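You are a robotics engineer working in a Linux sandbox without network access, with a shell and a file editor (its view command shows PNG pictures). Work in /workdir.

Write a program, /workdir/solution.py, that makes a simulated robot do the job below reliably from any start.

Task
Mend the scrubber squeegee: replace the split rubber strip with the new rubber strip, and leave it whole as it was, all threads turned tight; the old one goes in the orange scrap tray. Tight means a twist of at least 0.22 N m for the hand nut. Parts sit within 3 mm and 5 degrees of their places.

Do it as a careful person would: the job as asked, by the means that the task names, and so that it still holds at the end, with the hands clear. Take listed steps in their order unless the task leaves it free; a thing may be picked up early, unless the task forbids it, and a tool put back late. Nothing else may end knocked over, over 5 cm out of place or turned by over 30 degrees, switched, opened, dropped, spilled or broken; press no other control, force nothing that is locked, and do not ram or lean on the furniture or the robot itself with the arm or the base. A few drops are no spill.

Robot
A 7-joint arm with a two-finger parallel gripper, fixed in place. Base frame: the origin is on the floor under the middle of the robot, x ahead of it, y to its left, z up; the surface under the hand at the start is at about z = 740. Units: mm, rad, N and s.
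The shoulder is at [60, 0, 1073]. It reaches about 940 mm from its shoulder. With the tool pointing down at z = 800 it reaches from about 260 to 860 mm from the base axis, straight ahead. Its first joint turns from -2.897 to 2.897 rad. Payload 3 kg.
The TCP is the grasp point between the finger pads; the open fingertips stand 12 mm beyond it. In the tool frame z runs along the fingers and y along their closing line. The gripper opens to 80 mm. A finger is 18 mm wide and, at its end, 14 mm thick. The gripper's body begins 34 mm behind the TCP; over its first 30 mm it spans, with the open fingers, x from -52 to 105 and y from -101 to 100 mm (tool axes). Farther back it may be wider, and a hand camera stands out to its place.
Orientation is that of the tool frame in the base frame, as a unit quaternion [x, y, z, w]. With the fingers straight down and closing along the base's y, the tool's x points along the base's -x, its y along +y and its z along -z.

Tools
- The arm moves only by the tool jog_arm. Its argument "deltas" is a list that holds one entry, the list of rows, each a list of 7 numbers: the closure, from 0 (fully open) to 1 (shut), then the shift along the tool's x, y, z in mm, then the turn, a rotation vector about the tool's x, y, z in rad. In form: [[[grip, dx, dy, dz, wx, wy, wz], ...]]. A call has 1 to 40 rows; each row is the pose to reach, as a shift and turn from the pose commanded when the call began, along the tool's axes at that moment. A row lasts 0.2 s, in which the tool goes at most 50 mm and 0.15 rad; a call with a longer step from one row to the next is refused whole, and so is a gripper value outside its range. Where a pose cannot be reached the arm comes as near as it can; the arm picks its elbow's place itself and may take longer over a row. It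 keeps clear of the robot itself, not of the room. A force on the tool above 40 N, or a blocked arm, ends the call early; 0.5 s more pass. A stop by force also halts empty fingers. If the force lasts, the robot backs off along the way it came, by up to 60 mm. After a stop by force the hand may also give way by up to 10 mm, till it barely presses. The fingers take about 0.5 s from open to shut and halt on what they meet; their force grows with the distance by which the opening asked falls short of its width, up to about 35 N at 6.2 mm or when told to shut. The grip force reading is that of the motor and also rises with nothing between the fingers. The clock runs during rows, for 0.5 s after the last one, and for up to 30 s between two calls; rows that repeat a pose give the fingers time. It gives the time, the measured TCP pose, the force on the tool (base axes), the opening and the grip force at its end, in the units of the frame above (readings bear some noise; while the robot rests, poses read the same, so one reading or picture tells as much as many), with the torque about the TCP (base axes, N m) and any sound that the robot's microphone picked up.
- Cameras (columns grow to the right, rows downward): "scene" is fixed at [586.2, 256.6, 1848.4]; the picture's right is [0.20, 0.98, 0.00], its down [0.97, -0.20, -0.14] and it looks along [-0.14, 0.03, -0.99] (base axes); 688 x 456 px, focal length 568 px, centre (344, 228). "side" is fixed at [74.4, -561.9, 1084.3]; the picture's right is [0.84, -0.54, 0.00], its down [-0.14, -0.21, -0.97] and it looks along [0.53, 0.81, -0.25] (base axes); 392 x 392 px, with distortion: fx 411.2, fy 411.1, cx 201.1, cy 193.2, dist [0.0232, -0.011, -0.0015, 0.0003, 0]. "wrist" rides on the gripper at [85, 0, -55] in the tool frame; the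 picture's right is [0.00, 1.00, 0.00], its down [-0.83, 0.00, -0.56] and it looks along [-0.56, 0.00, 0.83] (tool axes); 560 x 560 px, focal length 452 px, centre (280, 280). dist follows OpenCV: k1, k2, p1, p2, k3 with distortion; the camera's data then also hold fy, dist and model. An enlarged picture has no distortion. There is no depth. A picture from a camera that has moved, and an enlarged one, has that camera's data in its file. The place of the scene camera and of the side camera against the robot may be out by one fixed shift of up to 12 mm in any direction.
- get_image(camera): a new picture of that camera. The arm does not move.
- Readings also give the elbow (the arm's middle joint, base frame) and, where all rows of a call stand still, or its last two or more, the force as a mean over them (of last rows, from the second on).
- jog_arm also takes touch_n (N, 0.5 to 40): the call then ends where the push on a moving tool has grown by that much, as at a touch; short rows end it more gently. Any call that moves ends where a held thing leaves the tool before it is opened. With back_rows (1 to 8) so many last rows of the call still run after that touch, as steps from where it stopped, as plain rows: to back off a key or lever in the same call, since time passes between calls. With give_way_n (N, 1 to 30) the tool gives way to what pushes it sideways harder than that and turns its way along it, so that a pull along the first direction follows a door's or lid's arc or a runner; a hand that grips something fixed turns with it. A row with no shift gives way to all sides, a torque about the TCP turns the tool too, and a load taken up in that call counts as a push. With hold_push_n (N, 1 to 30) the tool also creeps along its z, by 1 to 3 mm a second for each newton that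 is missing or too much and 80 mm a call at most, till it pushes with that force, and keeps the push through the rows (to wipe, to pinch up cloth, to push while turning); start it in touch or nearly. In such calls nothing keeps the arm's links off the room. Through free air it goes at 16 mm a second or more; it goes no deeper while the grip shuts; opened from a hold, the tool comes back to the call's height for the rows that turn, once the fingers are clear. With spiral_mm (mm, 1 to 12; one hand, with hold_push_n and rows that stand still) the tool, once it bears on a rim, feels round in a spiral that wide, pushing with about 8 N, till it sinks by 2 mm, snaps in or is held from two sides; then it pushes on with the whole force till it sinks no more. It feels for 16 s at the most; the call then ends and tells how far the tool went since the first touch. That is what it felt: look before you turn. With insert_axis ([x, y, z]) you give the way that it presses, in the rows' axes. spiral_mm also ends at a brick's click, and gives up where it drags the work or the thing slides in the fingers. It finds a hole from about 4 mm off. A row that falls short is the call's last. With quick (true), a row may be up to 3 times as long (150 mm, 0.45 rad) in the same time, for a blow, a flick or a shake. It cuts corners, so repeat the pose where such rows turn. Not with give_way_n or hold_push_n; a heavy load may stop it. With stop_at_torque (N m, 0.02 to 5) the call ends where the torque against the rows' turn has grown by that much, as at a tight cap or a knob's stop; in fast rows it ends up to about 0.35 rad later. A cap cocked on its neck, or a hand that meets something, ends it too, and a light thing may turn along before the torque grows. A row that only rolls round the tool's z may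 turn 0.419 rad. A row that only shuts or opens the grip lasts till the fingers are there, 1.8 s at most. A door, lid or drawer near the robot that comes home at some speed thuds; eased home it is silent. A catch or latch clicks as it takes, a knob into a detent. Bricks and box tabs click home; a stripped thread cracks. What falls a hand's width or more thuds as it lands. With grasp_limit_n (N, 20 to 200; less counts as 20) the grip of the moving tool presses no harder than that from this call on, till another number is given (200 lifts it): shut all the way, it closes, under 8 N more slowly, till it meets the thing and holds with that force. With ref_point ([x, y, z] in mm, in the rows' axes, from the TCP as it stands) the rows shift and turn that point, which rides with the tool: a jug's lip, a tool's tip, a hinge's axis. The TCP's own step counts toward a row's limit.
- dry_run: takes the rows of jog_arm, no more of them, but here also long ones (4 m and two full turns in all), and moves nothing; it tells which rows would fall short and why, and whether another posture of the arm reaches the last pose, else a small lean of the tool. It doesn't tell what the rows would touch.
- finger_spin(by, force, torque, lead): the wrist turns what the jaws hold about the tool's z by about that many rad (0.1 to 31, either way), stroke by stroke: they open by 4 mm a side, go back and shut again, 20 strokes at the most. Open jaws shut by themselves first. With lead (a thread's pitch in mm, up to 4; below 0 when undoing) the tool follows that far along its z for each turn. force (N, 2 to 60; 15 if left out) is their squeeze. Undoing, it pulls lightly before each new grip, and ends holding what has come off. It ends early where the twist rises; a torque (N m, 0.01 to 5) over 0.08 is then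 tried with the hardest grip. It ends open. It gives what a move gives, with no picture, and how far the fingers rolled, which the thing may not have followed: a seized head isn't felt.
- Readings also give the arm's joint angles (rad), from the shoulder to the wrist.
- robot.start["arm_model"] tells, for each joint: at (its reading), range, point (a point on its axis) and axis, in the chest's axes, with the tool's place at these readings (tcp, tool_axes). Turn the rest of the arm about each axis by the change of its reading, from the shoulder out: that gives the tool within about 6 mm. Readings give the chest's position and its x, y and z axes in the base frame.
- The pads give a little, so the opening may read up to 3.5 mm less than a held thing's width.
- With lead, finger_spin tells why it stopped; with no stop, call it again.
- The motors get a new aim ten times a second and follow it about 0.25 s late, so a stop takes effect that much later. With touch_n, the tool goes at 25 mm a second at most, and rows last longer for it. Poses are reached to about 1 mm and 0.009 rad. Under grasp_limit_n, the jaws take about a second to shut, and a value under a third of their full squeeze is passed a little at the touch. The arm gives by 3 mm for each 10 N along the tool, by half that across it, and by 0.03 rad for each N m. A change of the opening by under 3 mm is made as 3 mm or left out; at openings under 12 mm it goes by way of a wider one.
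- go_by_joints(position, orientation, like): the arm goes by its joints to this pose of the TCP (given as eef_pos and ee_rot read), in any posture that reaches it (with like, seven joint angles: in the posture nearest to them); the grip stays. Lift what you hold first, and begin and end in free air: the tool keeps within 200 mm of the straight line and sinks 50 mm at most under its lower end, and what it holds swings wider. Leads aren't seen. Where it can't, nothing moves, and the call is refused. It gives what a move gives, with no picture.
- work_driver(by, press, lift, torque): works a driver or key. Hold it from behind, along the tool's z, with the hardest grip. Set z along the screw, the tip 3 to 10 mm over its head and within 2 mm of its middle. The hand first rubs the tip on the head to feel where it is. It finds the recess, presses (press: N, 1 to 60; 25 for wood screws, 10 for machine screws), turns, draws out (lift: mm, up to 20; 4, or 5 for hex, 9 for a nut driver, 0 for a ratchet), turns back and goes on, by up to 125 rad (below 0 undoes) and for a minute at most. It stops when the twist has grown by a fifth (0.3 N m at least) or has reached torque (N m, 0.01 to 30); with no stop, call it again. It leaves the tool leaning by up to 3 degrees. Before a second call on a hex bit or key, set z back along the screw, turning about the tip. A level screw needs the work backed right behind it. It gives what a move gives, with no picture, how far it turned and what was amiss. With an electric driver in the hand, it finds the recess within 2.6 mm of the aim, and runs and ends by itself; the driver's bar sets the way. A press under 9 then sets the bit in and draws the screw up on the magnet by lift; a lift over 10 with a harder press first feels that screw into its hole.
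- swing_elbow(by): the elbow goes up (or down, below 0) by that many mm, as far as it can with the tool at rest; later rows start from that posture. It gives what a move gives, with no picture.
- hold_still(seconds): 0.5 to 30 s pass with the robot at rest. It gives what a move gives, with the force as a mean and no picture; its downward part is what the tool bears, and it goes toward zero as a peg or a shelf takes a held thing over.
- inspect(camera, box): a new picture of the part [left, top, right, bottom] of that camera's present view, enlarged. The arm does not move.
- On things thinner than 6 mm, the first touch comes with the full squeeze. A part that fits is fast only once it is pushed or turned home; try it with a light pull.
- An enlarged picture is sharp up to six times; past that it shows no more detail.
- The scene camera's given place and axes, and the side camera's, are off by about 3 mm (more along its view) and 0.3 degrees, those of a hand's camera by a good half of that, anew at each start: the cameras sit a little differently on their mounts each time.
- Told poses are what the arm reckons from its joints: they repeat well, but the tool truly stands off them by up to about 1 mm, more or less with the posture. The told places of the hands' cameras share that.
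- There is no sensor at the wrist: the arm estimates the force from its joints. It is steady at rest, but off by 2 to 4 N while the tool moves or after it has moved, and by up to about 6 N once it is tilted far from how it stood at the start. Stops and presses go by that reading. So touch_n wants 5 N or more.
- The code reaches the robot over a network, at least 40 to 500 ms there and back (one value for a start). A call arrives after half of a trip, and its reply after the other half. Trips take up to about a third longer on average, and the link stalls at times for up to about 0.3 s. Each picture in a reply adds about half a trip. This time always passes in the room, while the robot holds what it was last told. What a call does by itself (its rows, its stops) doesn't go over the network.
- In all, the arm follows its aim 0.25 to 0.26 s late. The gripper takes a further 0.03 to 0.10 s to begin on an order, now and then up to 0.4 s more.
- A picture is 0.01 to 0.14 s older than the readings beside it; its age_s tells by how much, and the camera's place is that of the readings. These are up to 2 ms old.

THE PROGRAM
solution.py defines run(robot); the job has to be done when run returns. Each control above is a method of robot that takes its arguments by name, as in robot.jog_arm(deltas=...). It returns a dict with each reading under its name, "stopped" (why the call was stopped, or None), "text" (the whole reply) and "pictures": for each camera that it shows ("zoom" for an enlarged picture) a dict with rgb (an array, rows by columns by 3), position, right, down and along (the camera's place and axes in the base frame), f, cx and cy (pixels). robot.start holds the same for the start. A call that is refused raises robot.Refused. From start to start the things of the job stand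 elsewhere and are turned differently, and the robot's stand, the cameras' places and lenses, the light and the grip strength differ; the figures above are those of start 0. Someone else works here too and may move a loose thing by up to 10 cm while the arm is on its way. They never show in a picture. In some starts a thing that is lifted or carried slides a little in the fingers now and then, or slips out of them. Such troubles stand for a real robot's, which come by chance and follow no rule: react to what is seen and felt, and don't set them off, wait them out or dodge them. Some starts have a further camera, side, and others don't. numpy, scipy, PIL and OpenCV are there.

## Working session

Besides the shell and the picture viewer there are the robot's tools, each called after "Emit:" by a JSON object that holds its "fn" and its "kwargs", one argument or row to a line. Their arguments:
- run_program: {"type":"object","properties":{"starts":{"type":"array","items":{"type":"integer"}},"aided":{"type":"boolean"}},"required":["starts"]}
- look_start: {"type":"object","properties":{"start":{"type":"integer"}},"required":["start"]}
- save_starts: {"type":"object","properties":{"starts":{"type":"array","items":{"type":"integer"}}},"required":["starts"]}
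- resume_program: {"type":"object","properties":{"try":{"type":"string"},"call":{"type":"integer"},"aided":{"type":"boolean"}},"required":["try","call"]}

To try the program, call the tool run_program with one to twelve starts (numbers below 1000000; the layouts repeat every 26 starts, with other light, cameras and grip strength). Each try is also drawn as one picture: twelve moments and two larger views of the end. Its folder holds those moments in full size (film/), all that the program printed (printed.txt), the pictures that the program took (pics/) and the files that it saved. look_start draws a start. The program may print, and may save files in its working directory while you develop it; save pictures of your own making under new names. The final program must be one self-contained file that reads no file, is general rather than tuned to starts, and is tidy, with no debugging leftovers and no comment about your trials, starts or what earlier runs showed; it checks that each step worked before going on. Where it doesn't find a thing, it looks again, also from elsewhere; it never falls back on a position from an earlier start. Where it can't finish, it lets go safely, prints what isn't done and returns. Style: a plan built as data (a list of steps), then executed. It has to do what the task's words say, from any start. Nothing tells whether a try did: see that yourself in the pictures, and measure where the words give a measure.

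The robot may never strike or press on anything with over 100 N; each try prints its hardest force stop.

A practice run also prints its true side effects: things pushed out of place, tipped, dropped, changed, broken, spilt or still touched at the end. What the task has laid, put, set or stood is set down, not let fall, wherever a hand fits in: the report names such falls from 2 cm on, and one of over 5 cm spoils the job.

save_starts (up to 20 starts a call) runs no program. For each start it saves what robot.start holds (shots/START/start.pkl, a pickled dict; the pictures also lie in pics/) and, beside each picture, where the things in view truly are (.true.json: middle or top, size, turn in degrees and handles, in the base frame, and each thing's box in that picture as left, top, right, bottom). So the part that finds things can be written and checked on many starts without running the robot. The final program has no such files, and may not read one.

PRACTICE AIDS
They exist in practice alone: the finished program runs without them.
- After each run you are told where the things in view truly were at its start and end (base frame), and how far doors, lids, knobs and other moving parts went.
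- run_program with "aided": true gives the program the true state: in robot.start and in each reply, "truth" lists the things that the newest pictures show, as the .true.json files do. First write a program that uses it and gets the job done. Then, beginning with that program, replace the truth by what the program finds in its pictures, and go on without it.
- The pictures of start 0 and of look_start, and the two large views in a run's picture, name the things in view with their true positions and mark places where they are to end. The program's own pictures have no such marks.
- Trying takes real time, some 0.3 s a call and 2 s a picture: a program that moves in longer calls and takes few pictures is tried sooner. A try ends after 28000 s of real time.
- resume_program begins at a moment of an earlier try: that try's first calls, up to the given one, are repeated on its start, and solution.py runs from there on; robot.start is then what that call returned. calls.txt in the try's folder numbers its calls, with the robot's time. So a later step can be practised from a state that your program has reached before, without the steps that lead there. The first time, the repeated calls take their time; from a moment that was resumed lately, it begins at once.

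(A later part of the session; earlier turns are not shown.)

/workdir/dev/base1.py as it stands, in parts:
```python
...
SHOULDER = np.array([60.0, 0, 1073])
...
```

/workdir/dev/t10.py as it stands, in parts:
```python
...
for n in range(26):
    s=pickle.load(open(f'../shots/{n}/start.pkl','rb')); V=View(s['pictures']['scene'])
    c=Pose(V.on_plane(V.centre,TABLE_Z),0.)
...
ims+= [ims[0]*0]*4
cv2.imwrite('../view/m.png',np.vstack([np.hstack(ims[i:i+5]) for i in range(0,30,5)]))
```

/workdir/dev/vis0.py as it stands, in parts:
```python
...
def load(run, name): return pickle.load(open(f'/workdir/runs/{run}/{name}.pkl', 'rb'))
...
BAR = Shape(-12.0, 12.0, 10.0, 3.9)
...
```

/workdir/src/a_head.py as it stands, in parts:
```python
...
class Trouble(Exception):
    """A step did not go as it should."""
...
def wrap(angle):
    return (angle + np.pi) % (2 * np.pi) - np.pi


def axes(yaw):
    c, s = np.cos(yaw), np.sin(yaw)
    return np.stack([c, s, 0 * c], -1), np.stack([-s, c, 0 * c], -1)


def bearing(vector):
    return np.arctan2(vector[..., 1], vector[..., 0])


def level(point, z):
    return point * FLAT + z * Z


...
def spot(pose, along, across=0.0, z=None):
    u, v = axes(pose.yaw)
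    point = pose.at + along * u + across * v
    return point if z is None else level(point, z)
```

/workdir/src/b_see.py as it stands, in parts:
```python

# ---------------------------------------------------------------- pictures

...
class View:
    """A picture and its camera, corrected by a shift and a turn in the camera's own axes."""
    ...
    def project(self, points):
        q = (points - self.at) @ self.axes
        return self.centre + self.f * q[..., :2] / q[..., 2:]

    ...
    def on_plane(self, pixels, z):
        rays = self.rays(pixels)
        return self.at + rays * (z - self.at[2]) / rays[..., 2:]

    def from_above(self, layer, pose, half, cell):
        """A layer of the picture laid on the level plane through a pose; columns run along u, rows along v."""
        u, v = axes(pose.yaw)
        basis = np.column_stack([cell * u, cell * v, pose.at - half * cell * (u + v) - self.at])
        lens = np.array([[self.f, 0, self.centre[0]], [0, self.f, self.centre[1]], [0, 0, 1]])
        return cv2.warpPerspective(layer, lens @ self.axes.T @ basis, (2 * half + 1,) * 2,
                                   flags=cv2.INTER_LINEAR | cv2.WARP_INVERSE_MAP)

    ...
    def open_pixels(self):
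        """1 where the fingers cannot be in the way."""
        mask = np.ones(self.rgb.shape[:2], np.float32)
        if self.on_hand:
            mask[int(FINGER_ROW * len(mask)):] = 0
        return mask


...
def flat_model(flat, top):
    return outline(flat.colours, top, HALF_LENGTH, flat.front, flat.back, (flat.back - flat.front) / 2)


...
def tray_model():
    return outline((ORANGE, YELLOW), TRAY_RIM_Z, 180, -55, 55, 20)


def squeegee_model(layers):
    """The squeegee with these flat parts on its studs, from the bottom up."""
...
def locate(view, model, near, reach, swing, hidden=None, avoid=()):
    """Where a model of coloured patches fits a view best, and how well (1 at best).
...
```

View /workdir/view/m.png

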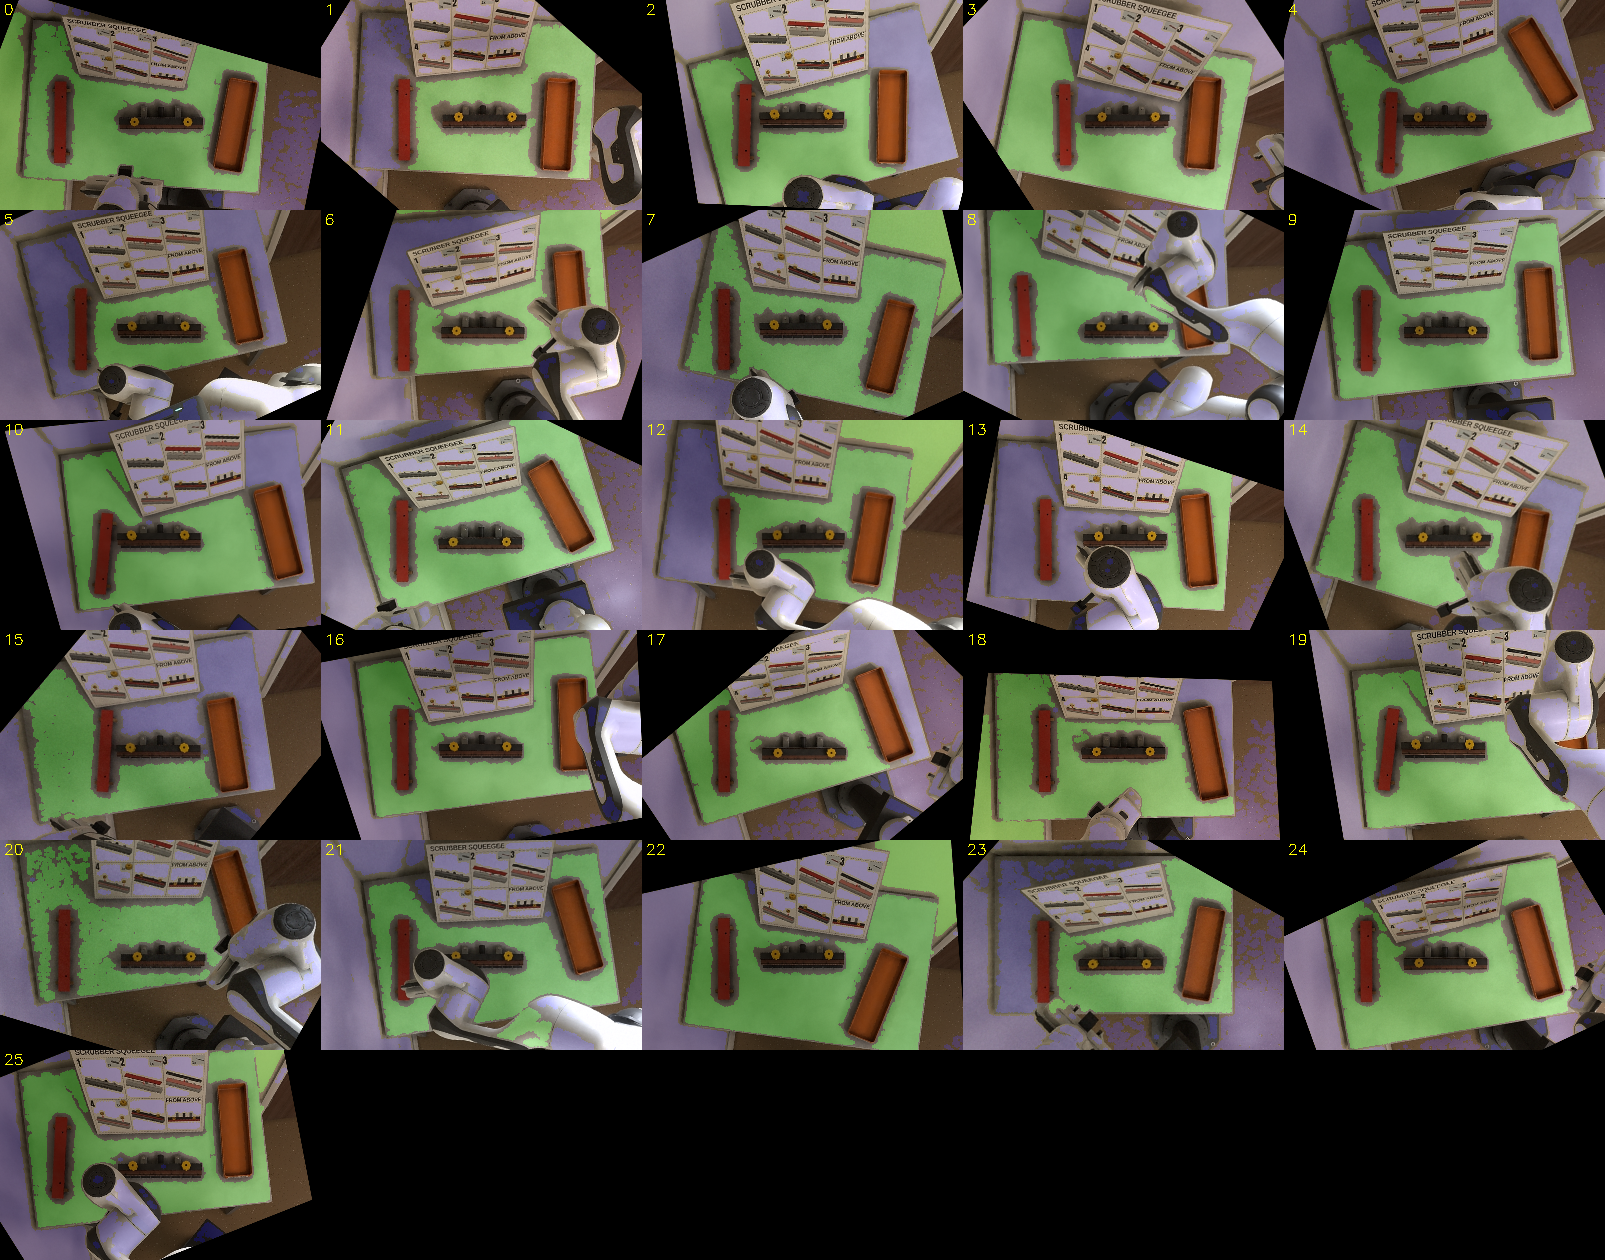

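```bash
cd /workdir/src; cat > c_fit.py <<'EOF'

# ---------------------------------------------------------------- close measurements

def sample(image, pixels):
    grid = pixels.reshape(-1, pixels.shape[-2], 2).astype(np.float32)
    values = cv2.remap(image, grid[..., 0], grid[..., 1], cv2.INTER_LINEAR)
    return values.reshape(pixels.shape[:-1] + image.shape[2:])


def arc(centre, radius, count=40, middle=0.0, span=2 * np.pi):
    """Points and tangents of a level arc."""
    outward, tangents = axes(middle + span * ((np.arange(count) + 0.5) / count - 0.5))
    return centre + radius * outward, tangents


def match(view, curves, reach):
    """The level shift that lays curves best on the edges of a view; None where none stands out."""
    points, tangents = (np.vstack(part) for part in zip(*curves))
    along = view.project(points + 0.01 * tangents) - view.project(points)
    along /= np.linalg.norm(along, axis=1, keepdims=True)
    scale = view.f / np.linalg.norm(points.mean(0) - view.at)
    shift = np.zeros(3)
    for step, n in ((0.3, int(reach / 0.3)), (0.04, 10)):
        soft = cv2.GaussianBlur(np.sqrt(view.rgb), (0, 0), max(0.8, 0.7 * step * scale))
        shifts = shift + step * np.mgrid[-n:n + 1, -n:n + 1, 0:1].reshape(3, -1).T
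        pixels = view.project(points + shifts[:, None])
        gx, gy = (sample(cv2.Scharr(soft, -1, *order, scale=1 / 32), pixels) for order in ((1, 0), (0, 1)))
        across = np.linalg.norm(gx * along[:, 1:] - gy * along[:, :1], axis=-1)
        lengthwise = np.linalg.norm(gx * along[:, :1] + gy * along[:, 1:], axis=-1)
        score = np.sqrt(np.maximum(across - lengthwise, 0)).mean(1)
        shift = shifts[score.argmax()]
        if step == 0.3:
            match.last = (score.max(), score.max() / max(np.median(score), 1e-6))  # DEV
        if step == 0.3 and score.max() <= max(0.3, 3.5 * np.median(score)):
            return None
    return shift


def see_nut(view, guess, reach=6.0):
    """The middle of a nut's top, from the rings of its insert."""
    shift = match(view, [arc(guess, 4.75), arc(guess, 3.3)], reach)
    if shift is None:
        raise Trouble("the nut is not where it should be")
    return guess + shift


def see_stud(view, guess, reach=6.0):
    """The middle of a stud's top, from its tip, its shoulder and its flanks."""
    away = bearing(guess - view.at)
    depths = np.linspace(1.5, 10, 10)[:, None]
    flanks = [(guess + side * axes(away)[1] - depths * Z, np.tile(Z, (10, 1))) for side in (-3, 3)]
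    shift = match(view, [arc(guess, 2.0, 20), arc(guess - Z, 3.0, 30, away, np.pi), *flanks], reach)
    if shift is None:
        raise Trouble("the stud is not where it should be")
    return guess + shift


def cross_rays(sightings):
    """The point nearest to the rays of some (view, point) pairs."""
    rays = [(view.at, (point - view.at) / np.linalg.norm(point - view.at)) for view, point in sightings]
    normals = [np.eye(3) - np.outer(ray, ray) for _, ray in rays]
    return np.linalg.solve(sum(normals), sum(n @ start for n, (start, _) in zip(normals, rays)))


def frame(yaw, pitch=0.0):
    return Rotation.from_euler("ZY", [yaw, pitch]).as_matrix()


def long_edges(view, flat, origin, turn, slack):
    """Side and pixel of the first clear edge on each way outward from a flat part's middle line."""
    stations = np.arange(-150.0, 151.0, 2.0)
    stations = stations[np.abs(np.abs(stations) - STUD_U) > 8]
    middle, half = (flat.front + flat.back) / 2, (flat.back - flat.front) / 2
    outward = np.arange(half - slack, half + slack, 0.1)
    soft, free = cv2.GaussianBlur(np.sqrt(view.rgb), (0, 0), 0.8), view.open_pixels()
    found = []
    for side in (-1, 1):
        pixels = view.project(origin + stations[:, None, None] * turn[:, 0] + (middle + side * outward)[:, None] * turn[:, 1])
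        pixels = pixels[(sample(free, pixels) > 0.99).all(1)]
        if not len(pixels):
            continue
        slopes = np.linalg.norm(gaussian_filter1d(sample(soft, pixels), 1.5, axis=1, order=1), axis=-1)
        for line, slope in zip(pixels, slopes):
            inner = slope[1:-1]
            peaks = np.flatnonzero((inner >= slope[:-2]) & (inner > slope[2:]) & (inner > max(0.02, 0.35 * slope.max())))
            if len(peaks):
                found.append((side, *line[peaks[0] + 1]))
    return np.array(found).reshape(-1, 3)


def see_flat(view, flat, origin, turn, slack=4.0):
    """Place and axes of a flat part, from its two long edges and the hole at its leading end."""
    yaw, pitch = bearing(turn[:, 0]), -np.arcsin(turn[2, 0])
    for room in (slack, 2.5, 2.0):
        edges = long_edges(view, flat, origin, frame(yaw, pitch), room)
        sides, rays = edges[:, 0], view.rays(edges[:, 1:])
        wanted = np.where(sides < 0, flat.front, flat.back)

        def moved(x):
            return origin + x[0] * axes(yaw)[1] + x[1] * Z, yaw + x[2] / 100, pitch + x[3] / 100

        def misfit(x):
            at, *angles = moved(x)
            eye, sight = (view.at - at) @ frame(*angles), rays @ frame(*angles)
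            depth = np.where((eye[1] - wanted) * sides > 0, -flat.thick, 0)
            return np.r_[eye[1] + sight[:, 1] * (depth - eye[2]) / sight[:, 2] - wanted, 0.01 * x]

        x = least_squares(misfit, np.zeros(4), loss="soft_l1", f_scale=0.2).x
        x = least_squares(misfit, x, loss="cauchy", f_scale=0.1).x
        close = np.abs(misfit(x)[:-4]) < 0.35
        origin, yaw, pitch = moved(x)
    if min(close[sides == side].sum() for side in (-1, 1)) < 10:
        raise Trouble(f"the edges of the {flat.name} are not where they should be")
    turn = frame(yaw, pitch)
    hole = origin + STUD_U * turn[:, 0]
    lower_rim = arc(hole - flat.thick * Z, HOLE_RADIUS, 12, bearing(hole - view.at), 2.0)
    shift = match(view, [arc(hole, HOLE_RADIUS), lower_rim], 12.0)
    if shift is None or abs(shift @ turn[:, 1]) > 1.2:
        raise Trouble(f"the hole of the {flat.name} is not where it should be")
    return origin + (shift @ turn[:, 0]) * turn[:, 0], turn


def fit_mount(sightings, nuts):
    """The hand camera's correction and the nuts' places, from (picture, pixel, nut) sightings."""
    units = np.array([2.0, 2.0, 2.0, 0.003, 0.003, 0.003])

    def misfit(x):
        tops = x[6:].reshape(-1, 3)
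        misses = [(View(picture, x[:6] * units).on_plane(pixel, tops[k, 2]) - tops[k])[:2] for picture, pixel, k in sightings]
        return np.r_[np.ravel(misses) / 0.15, x[:6], tops[:, 2] - NUT_SEAT_Z]

    fit = least_squares(misfit, np.r_[np.zeros(6), np.ravel(nuts)])
    if np.abs(fit.fun[:2 * len(sightings)]).max() * 0.15 > 0.7:
        raise Trouble("the looks at the nuts do not agree")
    return fit.x[:6] * units, fit.x[6:].reshape(-1, 3)

EOF
cat > d_map.py <<'EOF'

# ---------------------------------------------------------------- room on the table

WRIST_REACH = 708.0
HAND = np.array([[0, -60, 52], [0, -30, 52], [0, 0, 52], [0, 30, 52], [0, 60, 52], [40, 0, 45], [70, 0, 42]], float)


def disc(size):
    return cv2.getStructuringElement(cv2.MORPH_ELLIPSE, (size, size))


def discs_at(discs, at, yaw):
    """Middles of discs given as (u, v, radius), for many places and yaws at once."""
    u, v = axes(yaw)
    return at[..., None, :] + discs[:, :1] * u[..., None, :] + discs[:, 1:2] * v[..., None, :]


def flat_discs(flat, lead):
    """Discs that cover a flat part which is gripped this far ahead of its middle, in the hand's axes."""
    return np.array([[u - lead, 0, (flat.back - flat.front) / 2 + 3] for u in np.linspace(-150, 150, 13)])


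def finger_discs(width):
    return np.array([[0, side * (width / 2 + 17), 13] for side in (-1, 1)], float)


def wrist_distance(at, pointing=-Z):
    """How far the wrist is from the shoulder with the tool at a place and pointing some way."""
    flange = at - 207 * pointing - SHOULDER
    along = (flange * pointing).sum(-1)
    return np.hypot(along, np.sqrt((flange ** 2).sum(-1) - along ** 2) - 88)


def roll_middle(at):
    """The tool's heading at which its last joint is in the middle of its range."""
    return bearing(at - SHOULDER) + 1.25 * np.pi


def unwrap(heading, at):
    return roll_middle(at) + wrap(heading - roll_middle(at))


def shortfall(have, want):
    return np.maximum(want - have, 0) ** 2


class Table:
    """Clear top, tall things and edges of the table, from a scene view with the arm out of the way."""
    CELL, HALF = 4.0, 220

    def __init__(self, view, squeegee, low_things):
        self.pose = Pose(level(squeegee.at, TABLE_Z), squeegee.yaw)
        logs = np.log(cv2.GaussianBlur(view.rgb, (0, 0), 1.3) + 4)
        slope = np.hypot(*(cv2.Scharr(logs, -1, *order, scale=1 / 32) for order in ((1, 0), (0, 1)))).max(-1)
        plain = view.from_above((slope < 0.026).astype(np.float32), self.pose, self.HALF, self.CELL) > 0.9
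        chroma = cv2.blur(np.diff(view.from_above(logs, self.pose, self.HALF, self.CELL)), (3, 3))
        beside = self.cover([(squeegee, 160, -30, 58)], 45) & plain
        plain &= np.linalg.norm(chroma - np.median(chroma[beside], axis=0), axis=-1) < 0.08
        _, regions = cv2.connectedComponents(cv2.morphologyEx(plain.astype(np.uint8), cv2.MORPH_OPEN, disc(7)), connectivity=4)
        clear = np.isin(regions, np.flatnonzero(np.bincount(regions[beside])[1:] > 20) + 1)
        low = self.cover([(squeegee, 160, -30, 58), *low_things], 30)
        top = np.zeros(clear.shape, np.uint8)
        cv2.fillConvexPoly(top, cv2.convexHull(cv2.findNonZero((clear | self.cover(low_things, 0)).astype(np.uint8))), 1)
        tall = cv2.morphologyEx((~clear & ~low).astype(np.uint8), cv2.MORPH_OPEN, disc(9))
        tall[:self.HALF] = 0
        self.clear, self.top, self.headroom = (self.distances(mask) for mask in (clear, top, tall == 0))

    def cells(self, points):
        local = np.stack([(points - self.pose.at) @ axis for axis in axes(self.pose.yaw)], -1)
        return np.clip(np.rint(local / self.CELL) + self.HALF, 0, 2 * self.HALF).astype(np.int32)

    def cover(self, boxes, margin):
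        mask = np.zeros((2 * self.HALF + 1,) * 2, np.uint8)
        for pose, u, v0, v1 in boxes:
            corners = [spot(pose, a * (u + margin), b) for a, b in ((-1, v0 - margin), (1, v0 - margin), (1, v1 + margin), (-1, v1 + margin))]
            cv2.fillConvexPoly(mask, self.cells(np.array(corners)), 1)
        return mask > 0

    def distances(self, mask):
        """The distance to a mask's border: above 0 inside it, below 0 outside."""
        inside, outside = (cv2.distanceTransform(m.astype(np.uint8), cv2.DIST_L2, 5) for m in (mask > 0, mask == 0))
        return self.CELL * (inside - outside)

    def room(self, field, discs, at, yaw):
        cells = self.cells(discs_at(discs, at, yaw))
        return (field[cells[..., 1], cells[..., 0]] - discs[:, 2]).min(-1)

    def hand_cost(self, at, yaw, posts=()):
        """Grows where the hand, pointing down, nears tall things, posts or the ends of the arm's reach."""
        cost = shortfall(self.room(self.headroom, HAND, at, yaw), 15)
        middles = discs_at(HAND, at, yaw)
        for post in posts:
            cost = cost + 3 * shortfall((gap(middles, post) - HAND[:, 2]).min(-1), 28)
        cost = cost + 3 * shortfall(WRIST_REACH - wrist_distance(at), 5) + shortfall(gap(at, SHOULDER), 300)
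        return cost + 3000 * shortfall(np.pi - np.abs(wrap(yaw - roll_middle(at))), 0.7)

    def free_spot(self, discs, source, posts, taken=()):
        """The best place and heading for the hand to set down what these discs cover."""
        grid = 12.0 * np.mgrid[-45:46, -30:26].reshape(2, -1).T
        places = level(self.pose.at + grid @ np.array(axes(self.pose.yaw)), TABLE_Z + 15)
        places = places[self.room(self.clear, np.zeros((1, 3)), places, np.zeros(len(places))) > 20]
        best = (np.inf, None)
        for turn in np.radians(np.arange(-180, 180, 10)):
            yaws = np.full(len(places), source.yaw + turn)
            room = self.room(self.clear, discs, places, yaws)
            for point in taken:
                room = np.minimum(room, (gap(discs_at(discs, places, yaws), point) - discs[:, 2] - 25).min(-1))
            cost = (4 * shortfall(room, 12) + 0.2 * shortfall(self.room(self.top, discs, places, yaws), 50)
                    + self.hand_cost(places, yaws, posts) + gap(places, source.at) + 60 * abs(turn))
            cost[room < 0] = np.inf
            if len(cost) and cost.min() < best[0]:
                best = (cost.min(), Pose(places[cost.argmin()], source.yaw + turn))
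        Table.last = best[0]  # DEV
        if best[0] > 2500:
            raise Trouble("there is no free spot on the table")
        return best[1]

    def half_way(self, discs, start, end):
        """A pose between two of the hand that keeps a carried thing over the table and off tall things."""
        first, last = unwrap(start.yaw, start.at), unwrap(end.yaw, end.at)
        grid = np.mgrid[-6:7, -6:7, 0:5].reshape(3, -1).T
        vias = (start.at + end.at) / 2 + 25.0 * grid * FLAT
        yaws = first + (last - first) * grid[:, 2] / 4
        cost = gap(vias, start.at) + gap(vias, end.at) + 0.1 * gap(vias, (start.at + end.at) / 2) + 10 * np.abs(grid[:, 2] - 2)
        for at, yaw in ((start.at, first), (end.at, last)):
            for share in np.linspace(0.125, 1, 8):
                places, headings = at + share * (vias - at), yaw + share * (yaws - yaw)
                cost += 0.1 * (self.hand_cost(places, headings) + shortfall(self.room(self.headroom, discs, places, headings), 35))
                cost += 0.01 * shortfall(self.room(self.top, discs, places, headings), 10)
        return Pose(vias[cost.argmin()], yaws[cost.argmin()])

EOF
cat > /workdir/dev/t11.py <<'EOF'
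import pickle, json, time, sys
exec(''.join(open(f'/workdir/src/{f}.py').read() for f in ('a_head','b_see','c_fit','d_map')))
ims=[]
def draw(T,im,discs,p,col):
    for c,r in zip(T.cells(discs_at(discs,p.at,np.array(p.yaw))),discs[:,2]): cv2.circle(im,tuple(map(int,c)),int(r/4),col,1)
for n in [0,1,2,3,4,5,7,9,10,11,12,15,16,17,18,20,22,23,24,25]:
    s=pickle.load(open(f'../shots/{n}/start.pkl','rb')); V=View(s['pictures']['scene'])
    c=Pose(V.on_plane(V.centre,TABLE_Z),0.)
    sq,_=locate(V,squeegee_model([OLD,BAR]),c,400,np.pi)
    new,_=locate(V,flat_model(NEW,759),Pose(sq.at,sq.yaw-np.pi/2),650,np.pi/2)
    tray,_=locate(V,tray_model(),Pose(sq.at,sq.yaw-np.pi/2),650,np.pi/2)
    t=time.time()
    T=Table(V,sq,[(new,160,-45,30),(tray,180,-55,55)])
    im=V.from_above(V.rgb,T.pose,T.HALF,T.CELL)[:,:,::-1].copy(); im[T.clear>0,1]+=50; im[T.headroom<0,2]+=60; im[T.top<0]*=0.6
    im=np.clip(im,0,255).astype(np.uint8)
    try:
        d=np.vstack([flat_discs(BAR,30),finger_discs(24)])
        b=T.free_spot(d,Pose(spot(sq,30),sq.yaw),[spot(sq,u) for u in(-100,100)]); cb=T.last
        draw(T,im,d,b,(255,255,0)); draw(T,im,HAND,b,(255,0,0))
        taken=list(discs_at(d,b.at,np.array(b.yaw))); cs=[]
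        for u in (100,-100):
            dn=np.vstack([[0,0,20],finger_discs(34)])
            p=T.free_spot(dn,Pose(spot(sq,u),sq.yaw-np.pi/2),[spot(sq,u) for u in np.arange(-150,151,50)],taken); cs.append(T.last); taken.append(p.at)
            draw(T,im,dn,p,(0,255,255))
        print(n,'%.0f'%cb,np.round(cs),'%.1fs'%(time.time()-t),end='; ')
    except Trouble as e: print(n,e,T.last)
    for a,b in ((Pose(spot(sq,40,-7),sq.yaw),Pose(spot(tray,40),tray.yaw)),(Pose(spot(new,30,-7),new.yaw),Pose(spot(sq,30,-7),sq.yaw))):
        v=T.half_way(flat_discs(NEW,30),a,b)
        for p,q in ((a,v),(v,b)):
            for k in np.linspace(0,1,4):
                P=Pose(p.at+k*(q.at-p.at),p.yaw+k*wrap(q.yaw-p.yaw)); cv2.line(im,*[tuple(map(int,T.cells(spot(P,u)))) for u in(-190,130)],(255,255,255),1)
    im=im[::-1][110:320,60:380].copy(); cv2.putText(im,str(n),(3,14),0,.5,(0,255,255),1); ims.append(cv2.resize(im,None,fx=1.25,fy=1.25))
cv2.imwrite('../view/m.png',np.vstack([np.hstack(ims[i:i+4]) for i in range(0,20,4)]))
EOF
cd /workdir/dev; python3 t11.py
```

```text
0 98 [156. 158.] 0.7s; 1 108 [177. 167.] 0.5s; 2 100 [156. 156.] 0.6s; 3 108 [168. 168.] 0.8s; 4 127 [144. 187.] 0.7s; 5 277 [180. 299.] 0.3s; 7 108 [156. 170.] 0.7s; 9 108 [152. 168.] 0.6s; 10 96 [153. 156.] 0.7s; 11 124 [159. 125.] 0.6s; 12 1457 [ 84. 184.] 0.4s; 15 119 [169. 239.] 0.7s; 16 96 [152. 156.] 0.6s; 17 140 [144. 147.] 0.6s; 18 98 [157. 156.] 0.6s; 20 314 [144. 153.] 0.5s; 22 100 [156. 156.] 0.9s; 23 108 [172. 181.] 0.4s; 24 96 [153. 156.] 0.7s; 25 172 [392. 262.] 0.4s; 
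```

View /workdir/view/m.png

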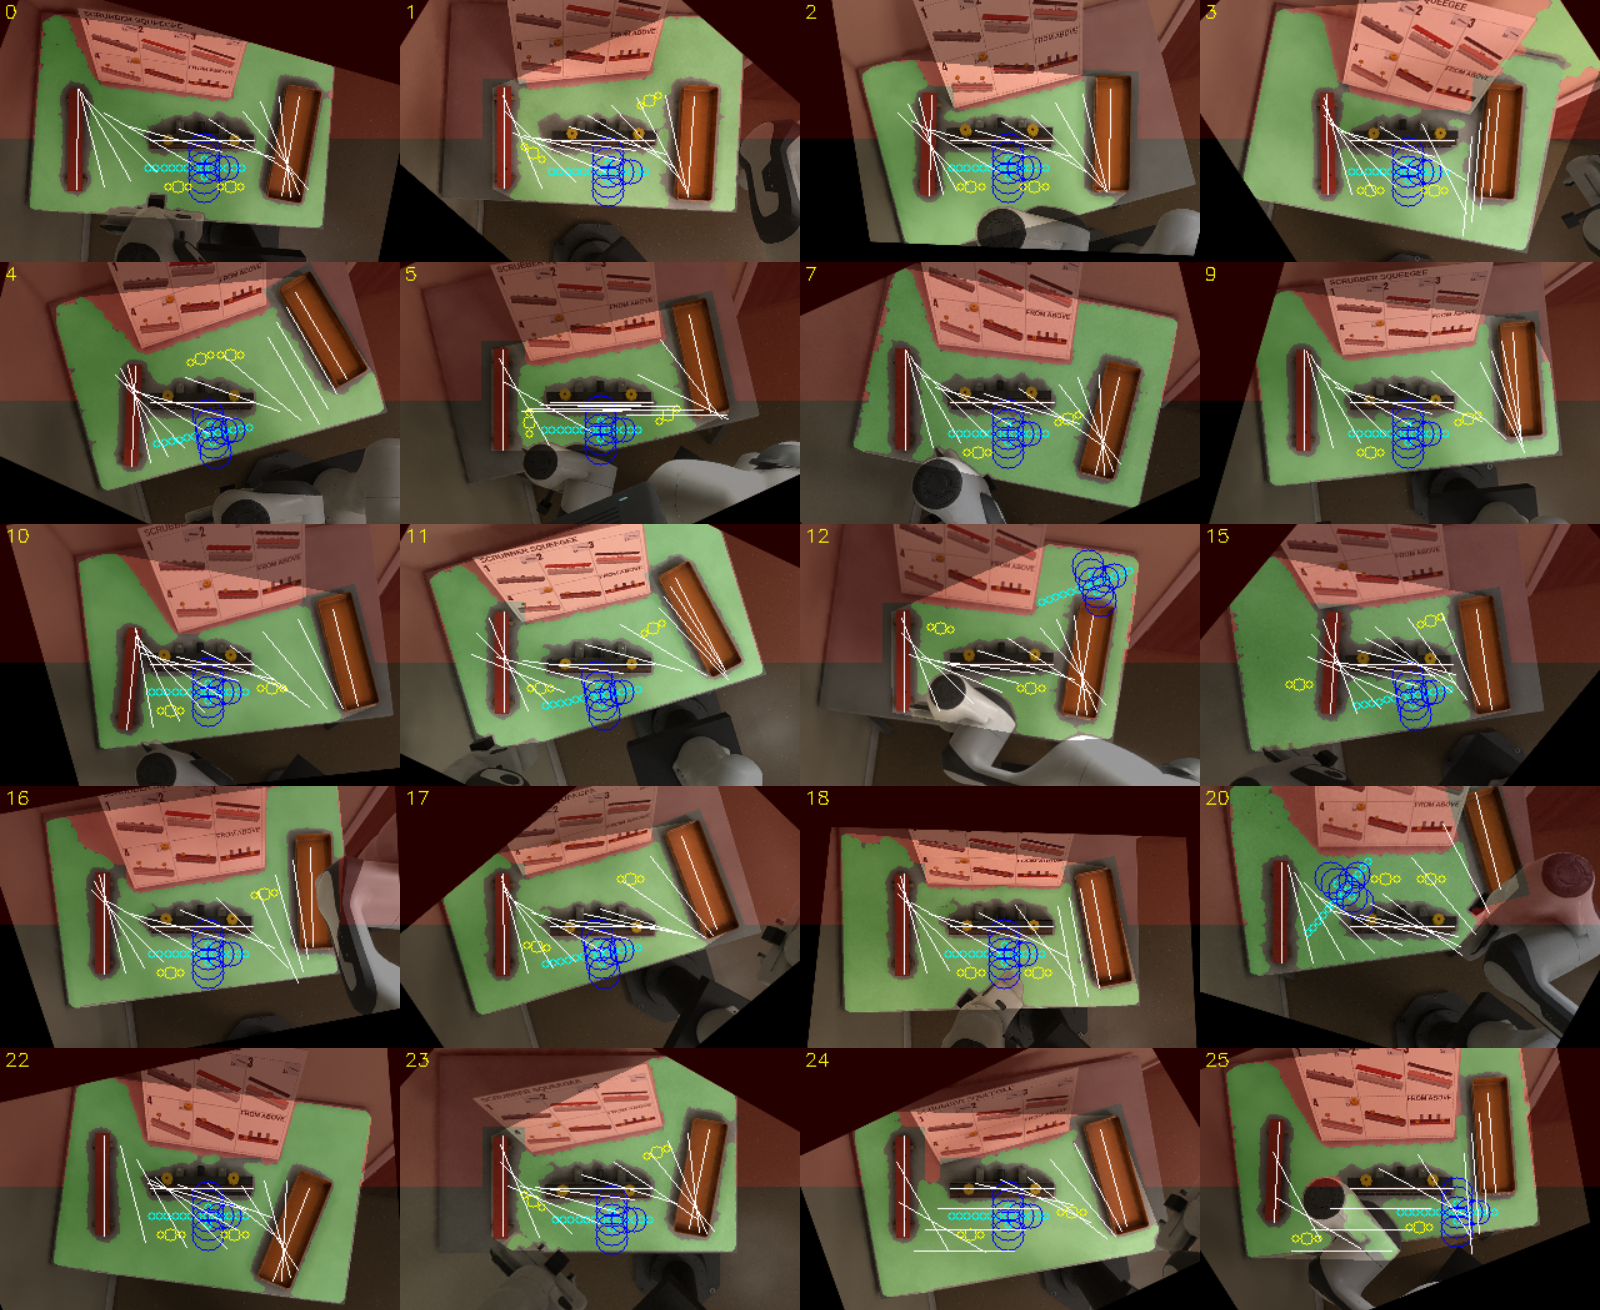

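```bash
cd /workdir; ls; ls src dev runs; cat src/a_head.py src/b_see.py
```

```text
dev
pics
runs
shots
solution.py
src
start0
view
dev:
base0.py
base1.py
exp1.py
exp10.py
exp11.py
exp2.py
exp3.py
exp4.py
exp5.py
exp6.py
exp7.py
exp7lib.py
exp8.py
exp9.py
mont.py
t1.py
t10.py
t11.py
t2.py
t3.py
t4.py
t5.py
t6.py
t7.py
t8.py
t9.py
vis0.py

runs:
003_start0
004_start0
005_start0
006_start0
007_start0
008_start0
009_start0
010_start0
011_start0
012_start0
013_start0
014_start0

src:
a_head.py
b_see.py
c_fit.py
d_map.py
"""Replace the split rubber strip of a scrubber squeegee with the new one.

Units are mm, rad and N, in the robot's base frame. Each long thing has axes of its own: u along it
(its yaw) and v across it, towards the squeegee's back. Its place is the middle of the line through
its two holes, on its top face.
"""
from collections import namedtuple

import cv2
import numpy as np
from scipy.ndimage import gaussian_filter1d
from scipy.optimize import least_squares
from scipy.spatial.transform import Rotation

Pose = namedtuple("Pose", "at yaw")
Patch = namedtuple("Patch", "colours sign z u0 u1 v0 v1")
Flat = namedtuple("Flat", "name colours front back thick seat")

Z = np.array([0.0, 0.0, 1.0])
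FLAT = np.array([1.0, 1.0, 0.0])
SHOULDER = np.array([60.0, 0.0, 1073.0])
TABLE_Z, REST_Z, TRAY_FLOOR_Z, TRAY_RIM_Z, BEAM_Z, STUD_Z = 740.0, 754.0, 744.0, 770.0, 776.0, 802.0
HALF_LENGTH, STUD_U, HOLE_RADIUS = 160.0, 100.0, 3.9
NUT_HEIGHT, NUT_SEAT_Z = 17.0, 808.0

GREY, RED, YELLOW, ORANGE, BROWN, DARK = range(6)
CHROMA = np.array([[0.0, 0.0], [1.1, 0.3], [0.23, 1.35], [0.6, 0.75], [0.42, 0.18]], np.float32)

OLD = Flat("split strip", (BROWN,), -30.0, 15.0, 5.0, BEAM_Z)
NEW = Flat("new strip", (RED,), -30.0, 15.0, 5.0, BEAM_Z)
BAR = Flat("clamp bar", (DARK,), -12.0, 12.0, 10.0, BEAM_Z + 5.0)


class Trouble(Exception):
    """A step did not go as it should."""


# ---------------------------------------------------------------- geometry

def wrap(angle):
    return (angle + np.pi) % (2 * np.pi) - np.pi


def axes(yaw):
    c, s = np.cos(yaw), np.sin(yaw)
    return np.stack([c, s, 0 * c], -1), np.stack([-s, c, 0 * c], -1)


def bearing(vector):
    return np.arctan2(vector[..., 1], vector[..., 0])


def level(point, z):
    return point * FLAT + z * Z


def gap(a, b):
    return np.linalg.norm((a - b) * FLAT, axis=-1)


def spot(pose, along, across=0.0, z=None):
    u, v = axes(pose.yaw)
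    point = pose.at + along * u + across * v
    return point if z is None else level(point, z)


# ---------------------------------------------------------------- pictures

CAMERA_AT = np.array([85.0, 0.0, -55.0])
CAMERA_AXES = np.array([[0.0, -125.0, -85.0], [1.0, 0.0, 0.0], [0.0, -85.0, 125.0]]) / [1, *[np.hypot(85, 125)] * 2]
FINGER_ROW = 0.72


class View:
    """A picture and its camera, corrected by a shift and a turn in the camera's own axes."""

    def __init__(self, picture, correction=np.zeros(6), on_hand=False):
        told = Rotation.from_matrix(np.column_stack([picture[k] for k in ("right", "down", "along")])).as_matrix()
        self.picture, self.on_hand = picture, on_hand
        self.rgb = picture["rgb"].astype(np.float32)
        self.at = np.array(picture["position"]) + told @ correction[:3]
        self.axes = told @ Rotation.from_rotvec(correction[3:]).as_matrix()
        self.f, self.centre = picture["f"], np.array([picture["cx"], picture["cy"]]) - 0.5
        self.tool_axes = told @ CAMERA_AXES.T
        self.tool_at = np.array(picture["position"]) - self.tool_axes @ CAMERA_AT

    def project(self, points):
        q = (points - self.at) @ self.axes
        return self.centre + self.f * q[..., :2] / q[..., 2:]

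    def rays(self, pixels):
        return np.insert((pixels - self.centre) / self.f, 2, 1.0, axis=-1) @ self.axes.T

    def on_plane(self, pixels, z):
        rays = self.rays(pixels)
        return self.at + rays * (z - self.at[2]) / rays[..., 2:]

    def from_above(self, layer, pose, half, cell):
        """A layer of the picture laid on the level plane through a pose; columns run along u, rows along v."""
        u, v = axes(pose.yaw)
        basis = np.column_stack([cell * u, cell * v, pose.at - half * cell * (u + v) - self.at])
        lens = np.array([[self.f, 0, self.centre[0]], [0, self.f, self.centre[1]], [0, 0, 1]])
        return cv2.warpPerspective(layer, lens @ self.axes.T @ basis, (2 * half + 1,) * 2,
                                   flags=cv2.INTER_LINEAR | cv2.WARP_INVERSE_MAP)

    def colours(self):
        """The colour class of each pixel, judged against the grey of the table."""
        r, g, b = np.moveaxis(np.log(cv2.GaussianBlur(self.rgb, (0, 0), 0.8) + 4), -1, 0)
        chroma, light = np.stack([r - g, g - b], -1), (r + g + b) / 3
        grey = (chroma[..., 0] < 0.22) & (chroma[..., 1] < 0.3)
        chroma -= np.median(chroma[grey], axis=0)
        classes = np.linalg.norm(chroma[..., None, :] - CHROMA, axis=-1).argmin(-1)
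        classes[(classes == GREY) & (light < np.percentile(light[grey], 70) - 0.65)] = DARK
        return classes

    def open_pixels(self):
        """1 where the fingers cannot be in the way."""
        mask = np.ones(self.rgb.shape[:2], np.float32)
        if self.on_hand:
            mask[int(FINGER_ROW * len(mask)):] = 0
        return mask


def outline(colours, z, u, v0, v1, rim=10.0):
    """Patches for a rectangle of some colours with other colours all round it."""
    return [Patch(colours, 1, z, -u, u, v0, v1),
            Patch(colours, -1, z, -u, u, v0 - rim, v0), Patch(colours, -1, z, -u, u, v1, v1 + rim),
            Patch(colours, -1, z, -u - 2 * rim, -u, v0, v1), Patch(colours, -1, z, u, u + 2 * rim, v0, v1)]


def flat_model(flat, top):
    return outline(flat.colours, top, HALF_LENGTH, flat.front, flat.back, (flat.back - flat.front) / 2)


def nut_model(top):
    return outline((YELLOW,), top - 6, 15, -15, 15, 8)


def tray_model():
    return outline((ORANGE, YELLOW), TRAY_RIM_Z, 180, -55, 55, 20)


def squeegee_model(layers):
    """The squeegee with these flat parts on its studs, from the bottom up."""
    hose = [Patch((DARK,), 1, 758, -12, 12, 22, 56)]
    if not layers:
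        return hose + outline((DARK,), 746, 158, -30, -16)
    strip, top = layers[0], layers[0].seat + layers[0].thick
    if len(layers) == 1:
        return hose + flat_model(strip, top)
    return (hose + outline(strip.colours, top, HALF_LENGTH, strip.front, BAR.front)
            + [Patch((DARK, YELLOW), 1, top + BAR.thick, -HALF_LENGTH, HALF_LENGTH, BAR.front, BAR.back)])


def locate(view, model, near, reach, swing, hidden=None, avoid=()):
    """Where a model of coloured patches fits a view best, and how well (1 at best).

    The search goes up to reach from the place of near and up to swing from its yaw.
    """
    classes, seen = view.colours(), view.open_pixels() * (1 if hidden is None else 1 - hidden)
    votes = {p.colours: np.where(np.isin(classes, p.colours), seen, -seen) for p in model}
    extent = max(max(np.abs(p[3:])) for p in model)

    def sums(layers, pose, n, cell):
        pad = int(extent / cell) + 2
        tables = {key: cv2.integral(view.from_above(layers[key[0]], Pose(level(pose.at, key[1]), pose.yaw), n + pad, cell))
                  for key in {(p.colours, p.z) for p in model}}
        for p in model:
            u0, u1, v0, v1 = (slice(k, k + 2 * n + 1) for k in np.floor(np.array(p[3:]) / cell + pad + 1).astype(int))
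            table = tables[p.colours, p.z]
            yield p.sign, cell ** 2 * (table[v1, u1] - table[v0, u1] - table[v1, u0] + table[v0, u0])

    def search(near, reach, swing, cell, step):
        n, turns, found = int(reach / cell), int(swing / step), []
        grid = cell * np.arange(-n, n + 1)
        for yaw in near.yaw + step * np.arange(-turns, turns + 1):
            score = sum(sign * total for sign, total in sums(votes, Pose(near.at, yaw), n, cell))
            u, v = axes(yaw)
            for point in avoid:
                score[np.hypot(grid - (point - near.at) @ u, grid[:, None] - (point - near.at) @ v) < 25] = -np.inf
            row, column = np.unravel_index(score.argmax(), score.shape)
            found.append((score.max(), Pose(near.at + grid[column] * u + grid[row] * v, yaw)))
        return max(found, key=lambda entry: entry[0])

    _, pose = search(near, reach, swing, 4.0, 0.05)
    score, pose = search(pose, 10, min(swing, 0.05), 1.0, 0.006)
    visible = sum(total.item() for _, total in sums(dict.fromkeys(votes, seen), pose, 0, 1.0))
    area = sum((p.u1 - p.u0) * (p.v1 - p.v0) for p in model)
    return pose, score / max(visible, (0.35 if view.on_hand else 0.9) * area)
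```

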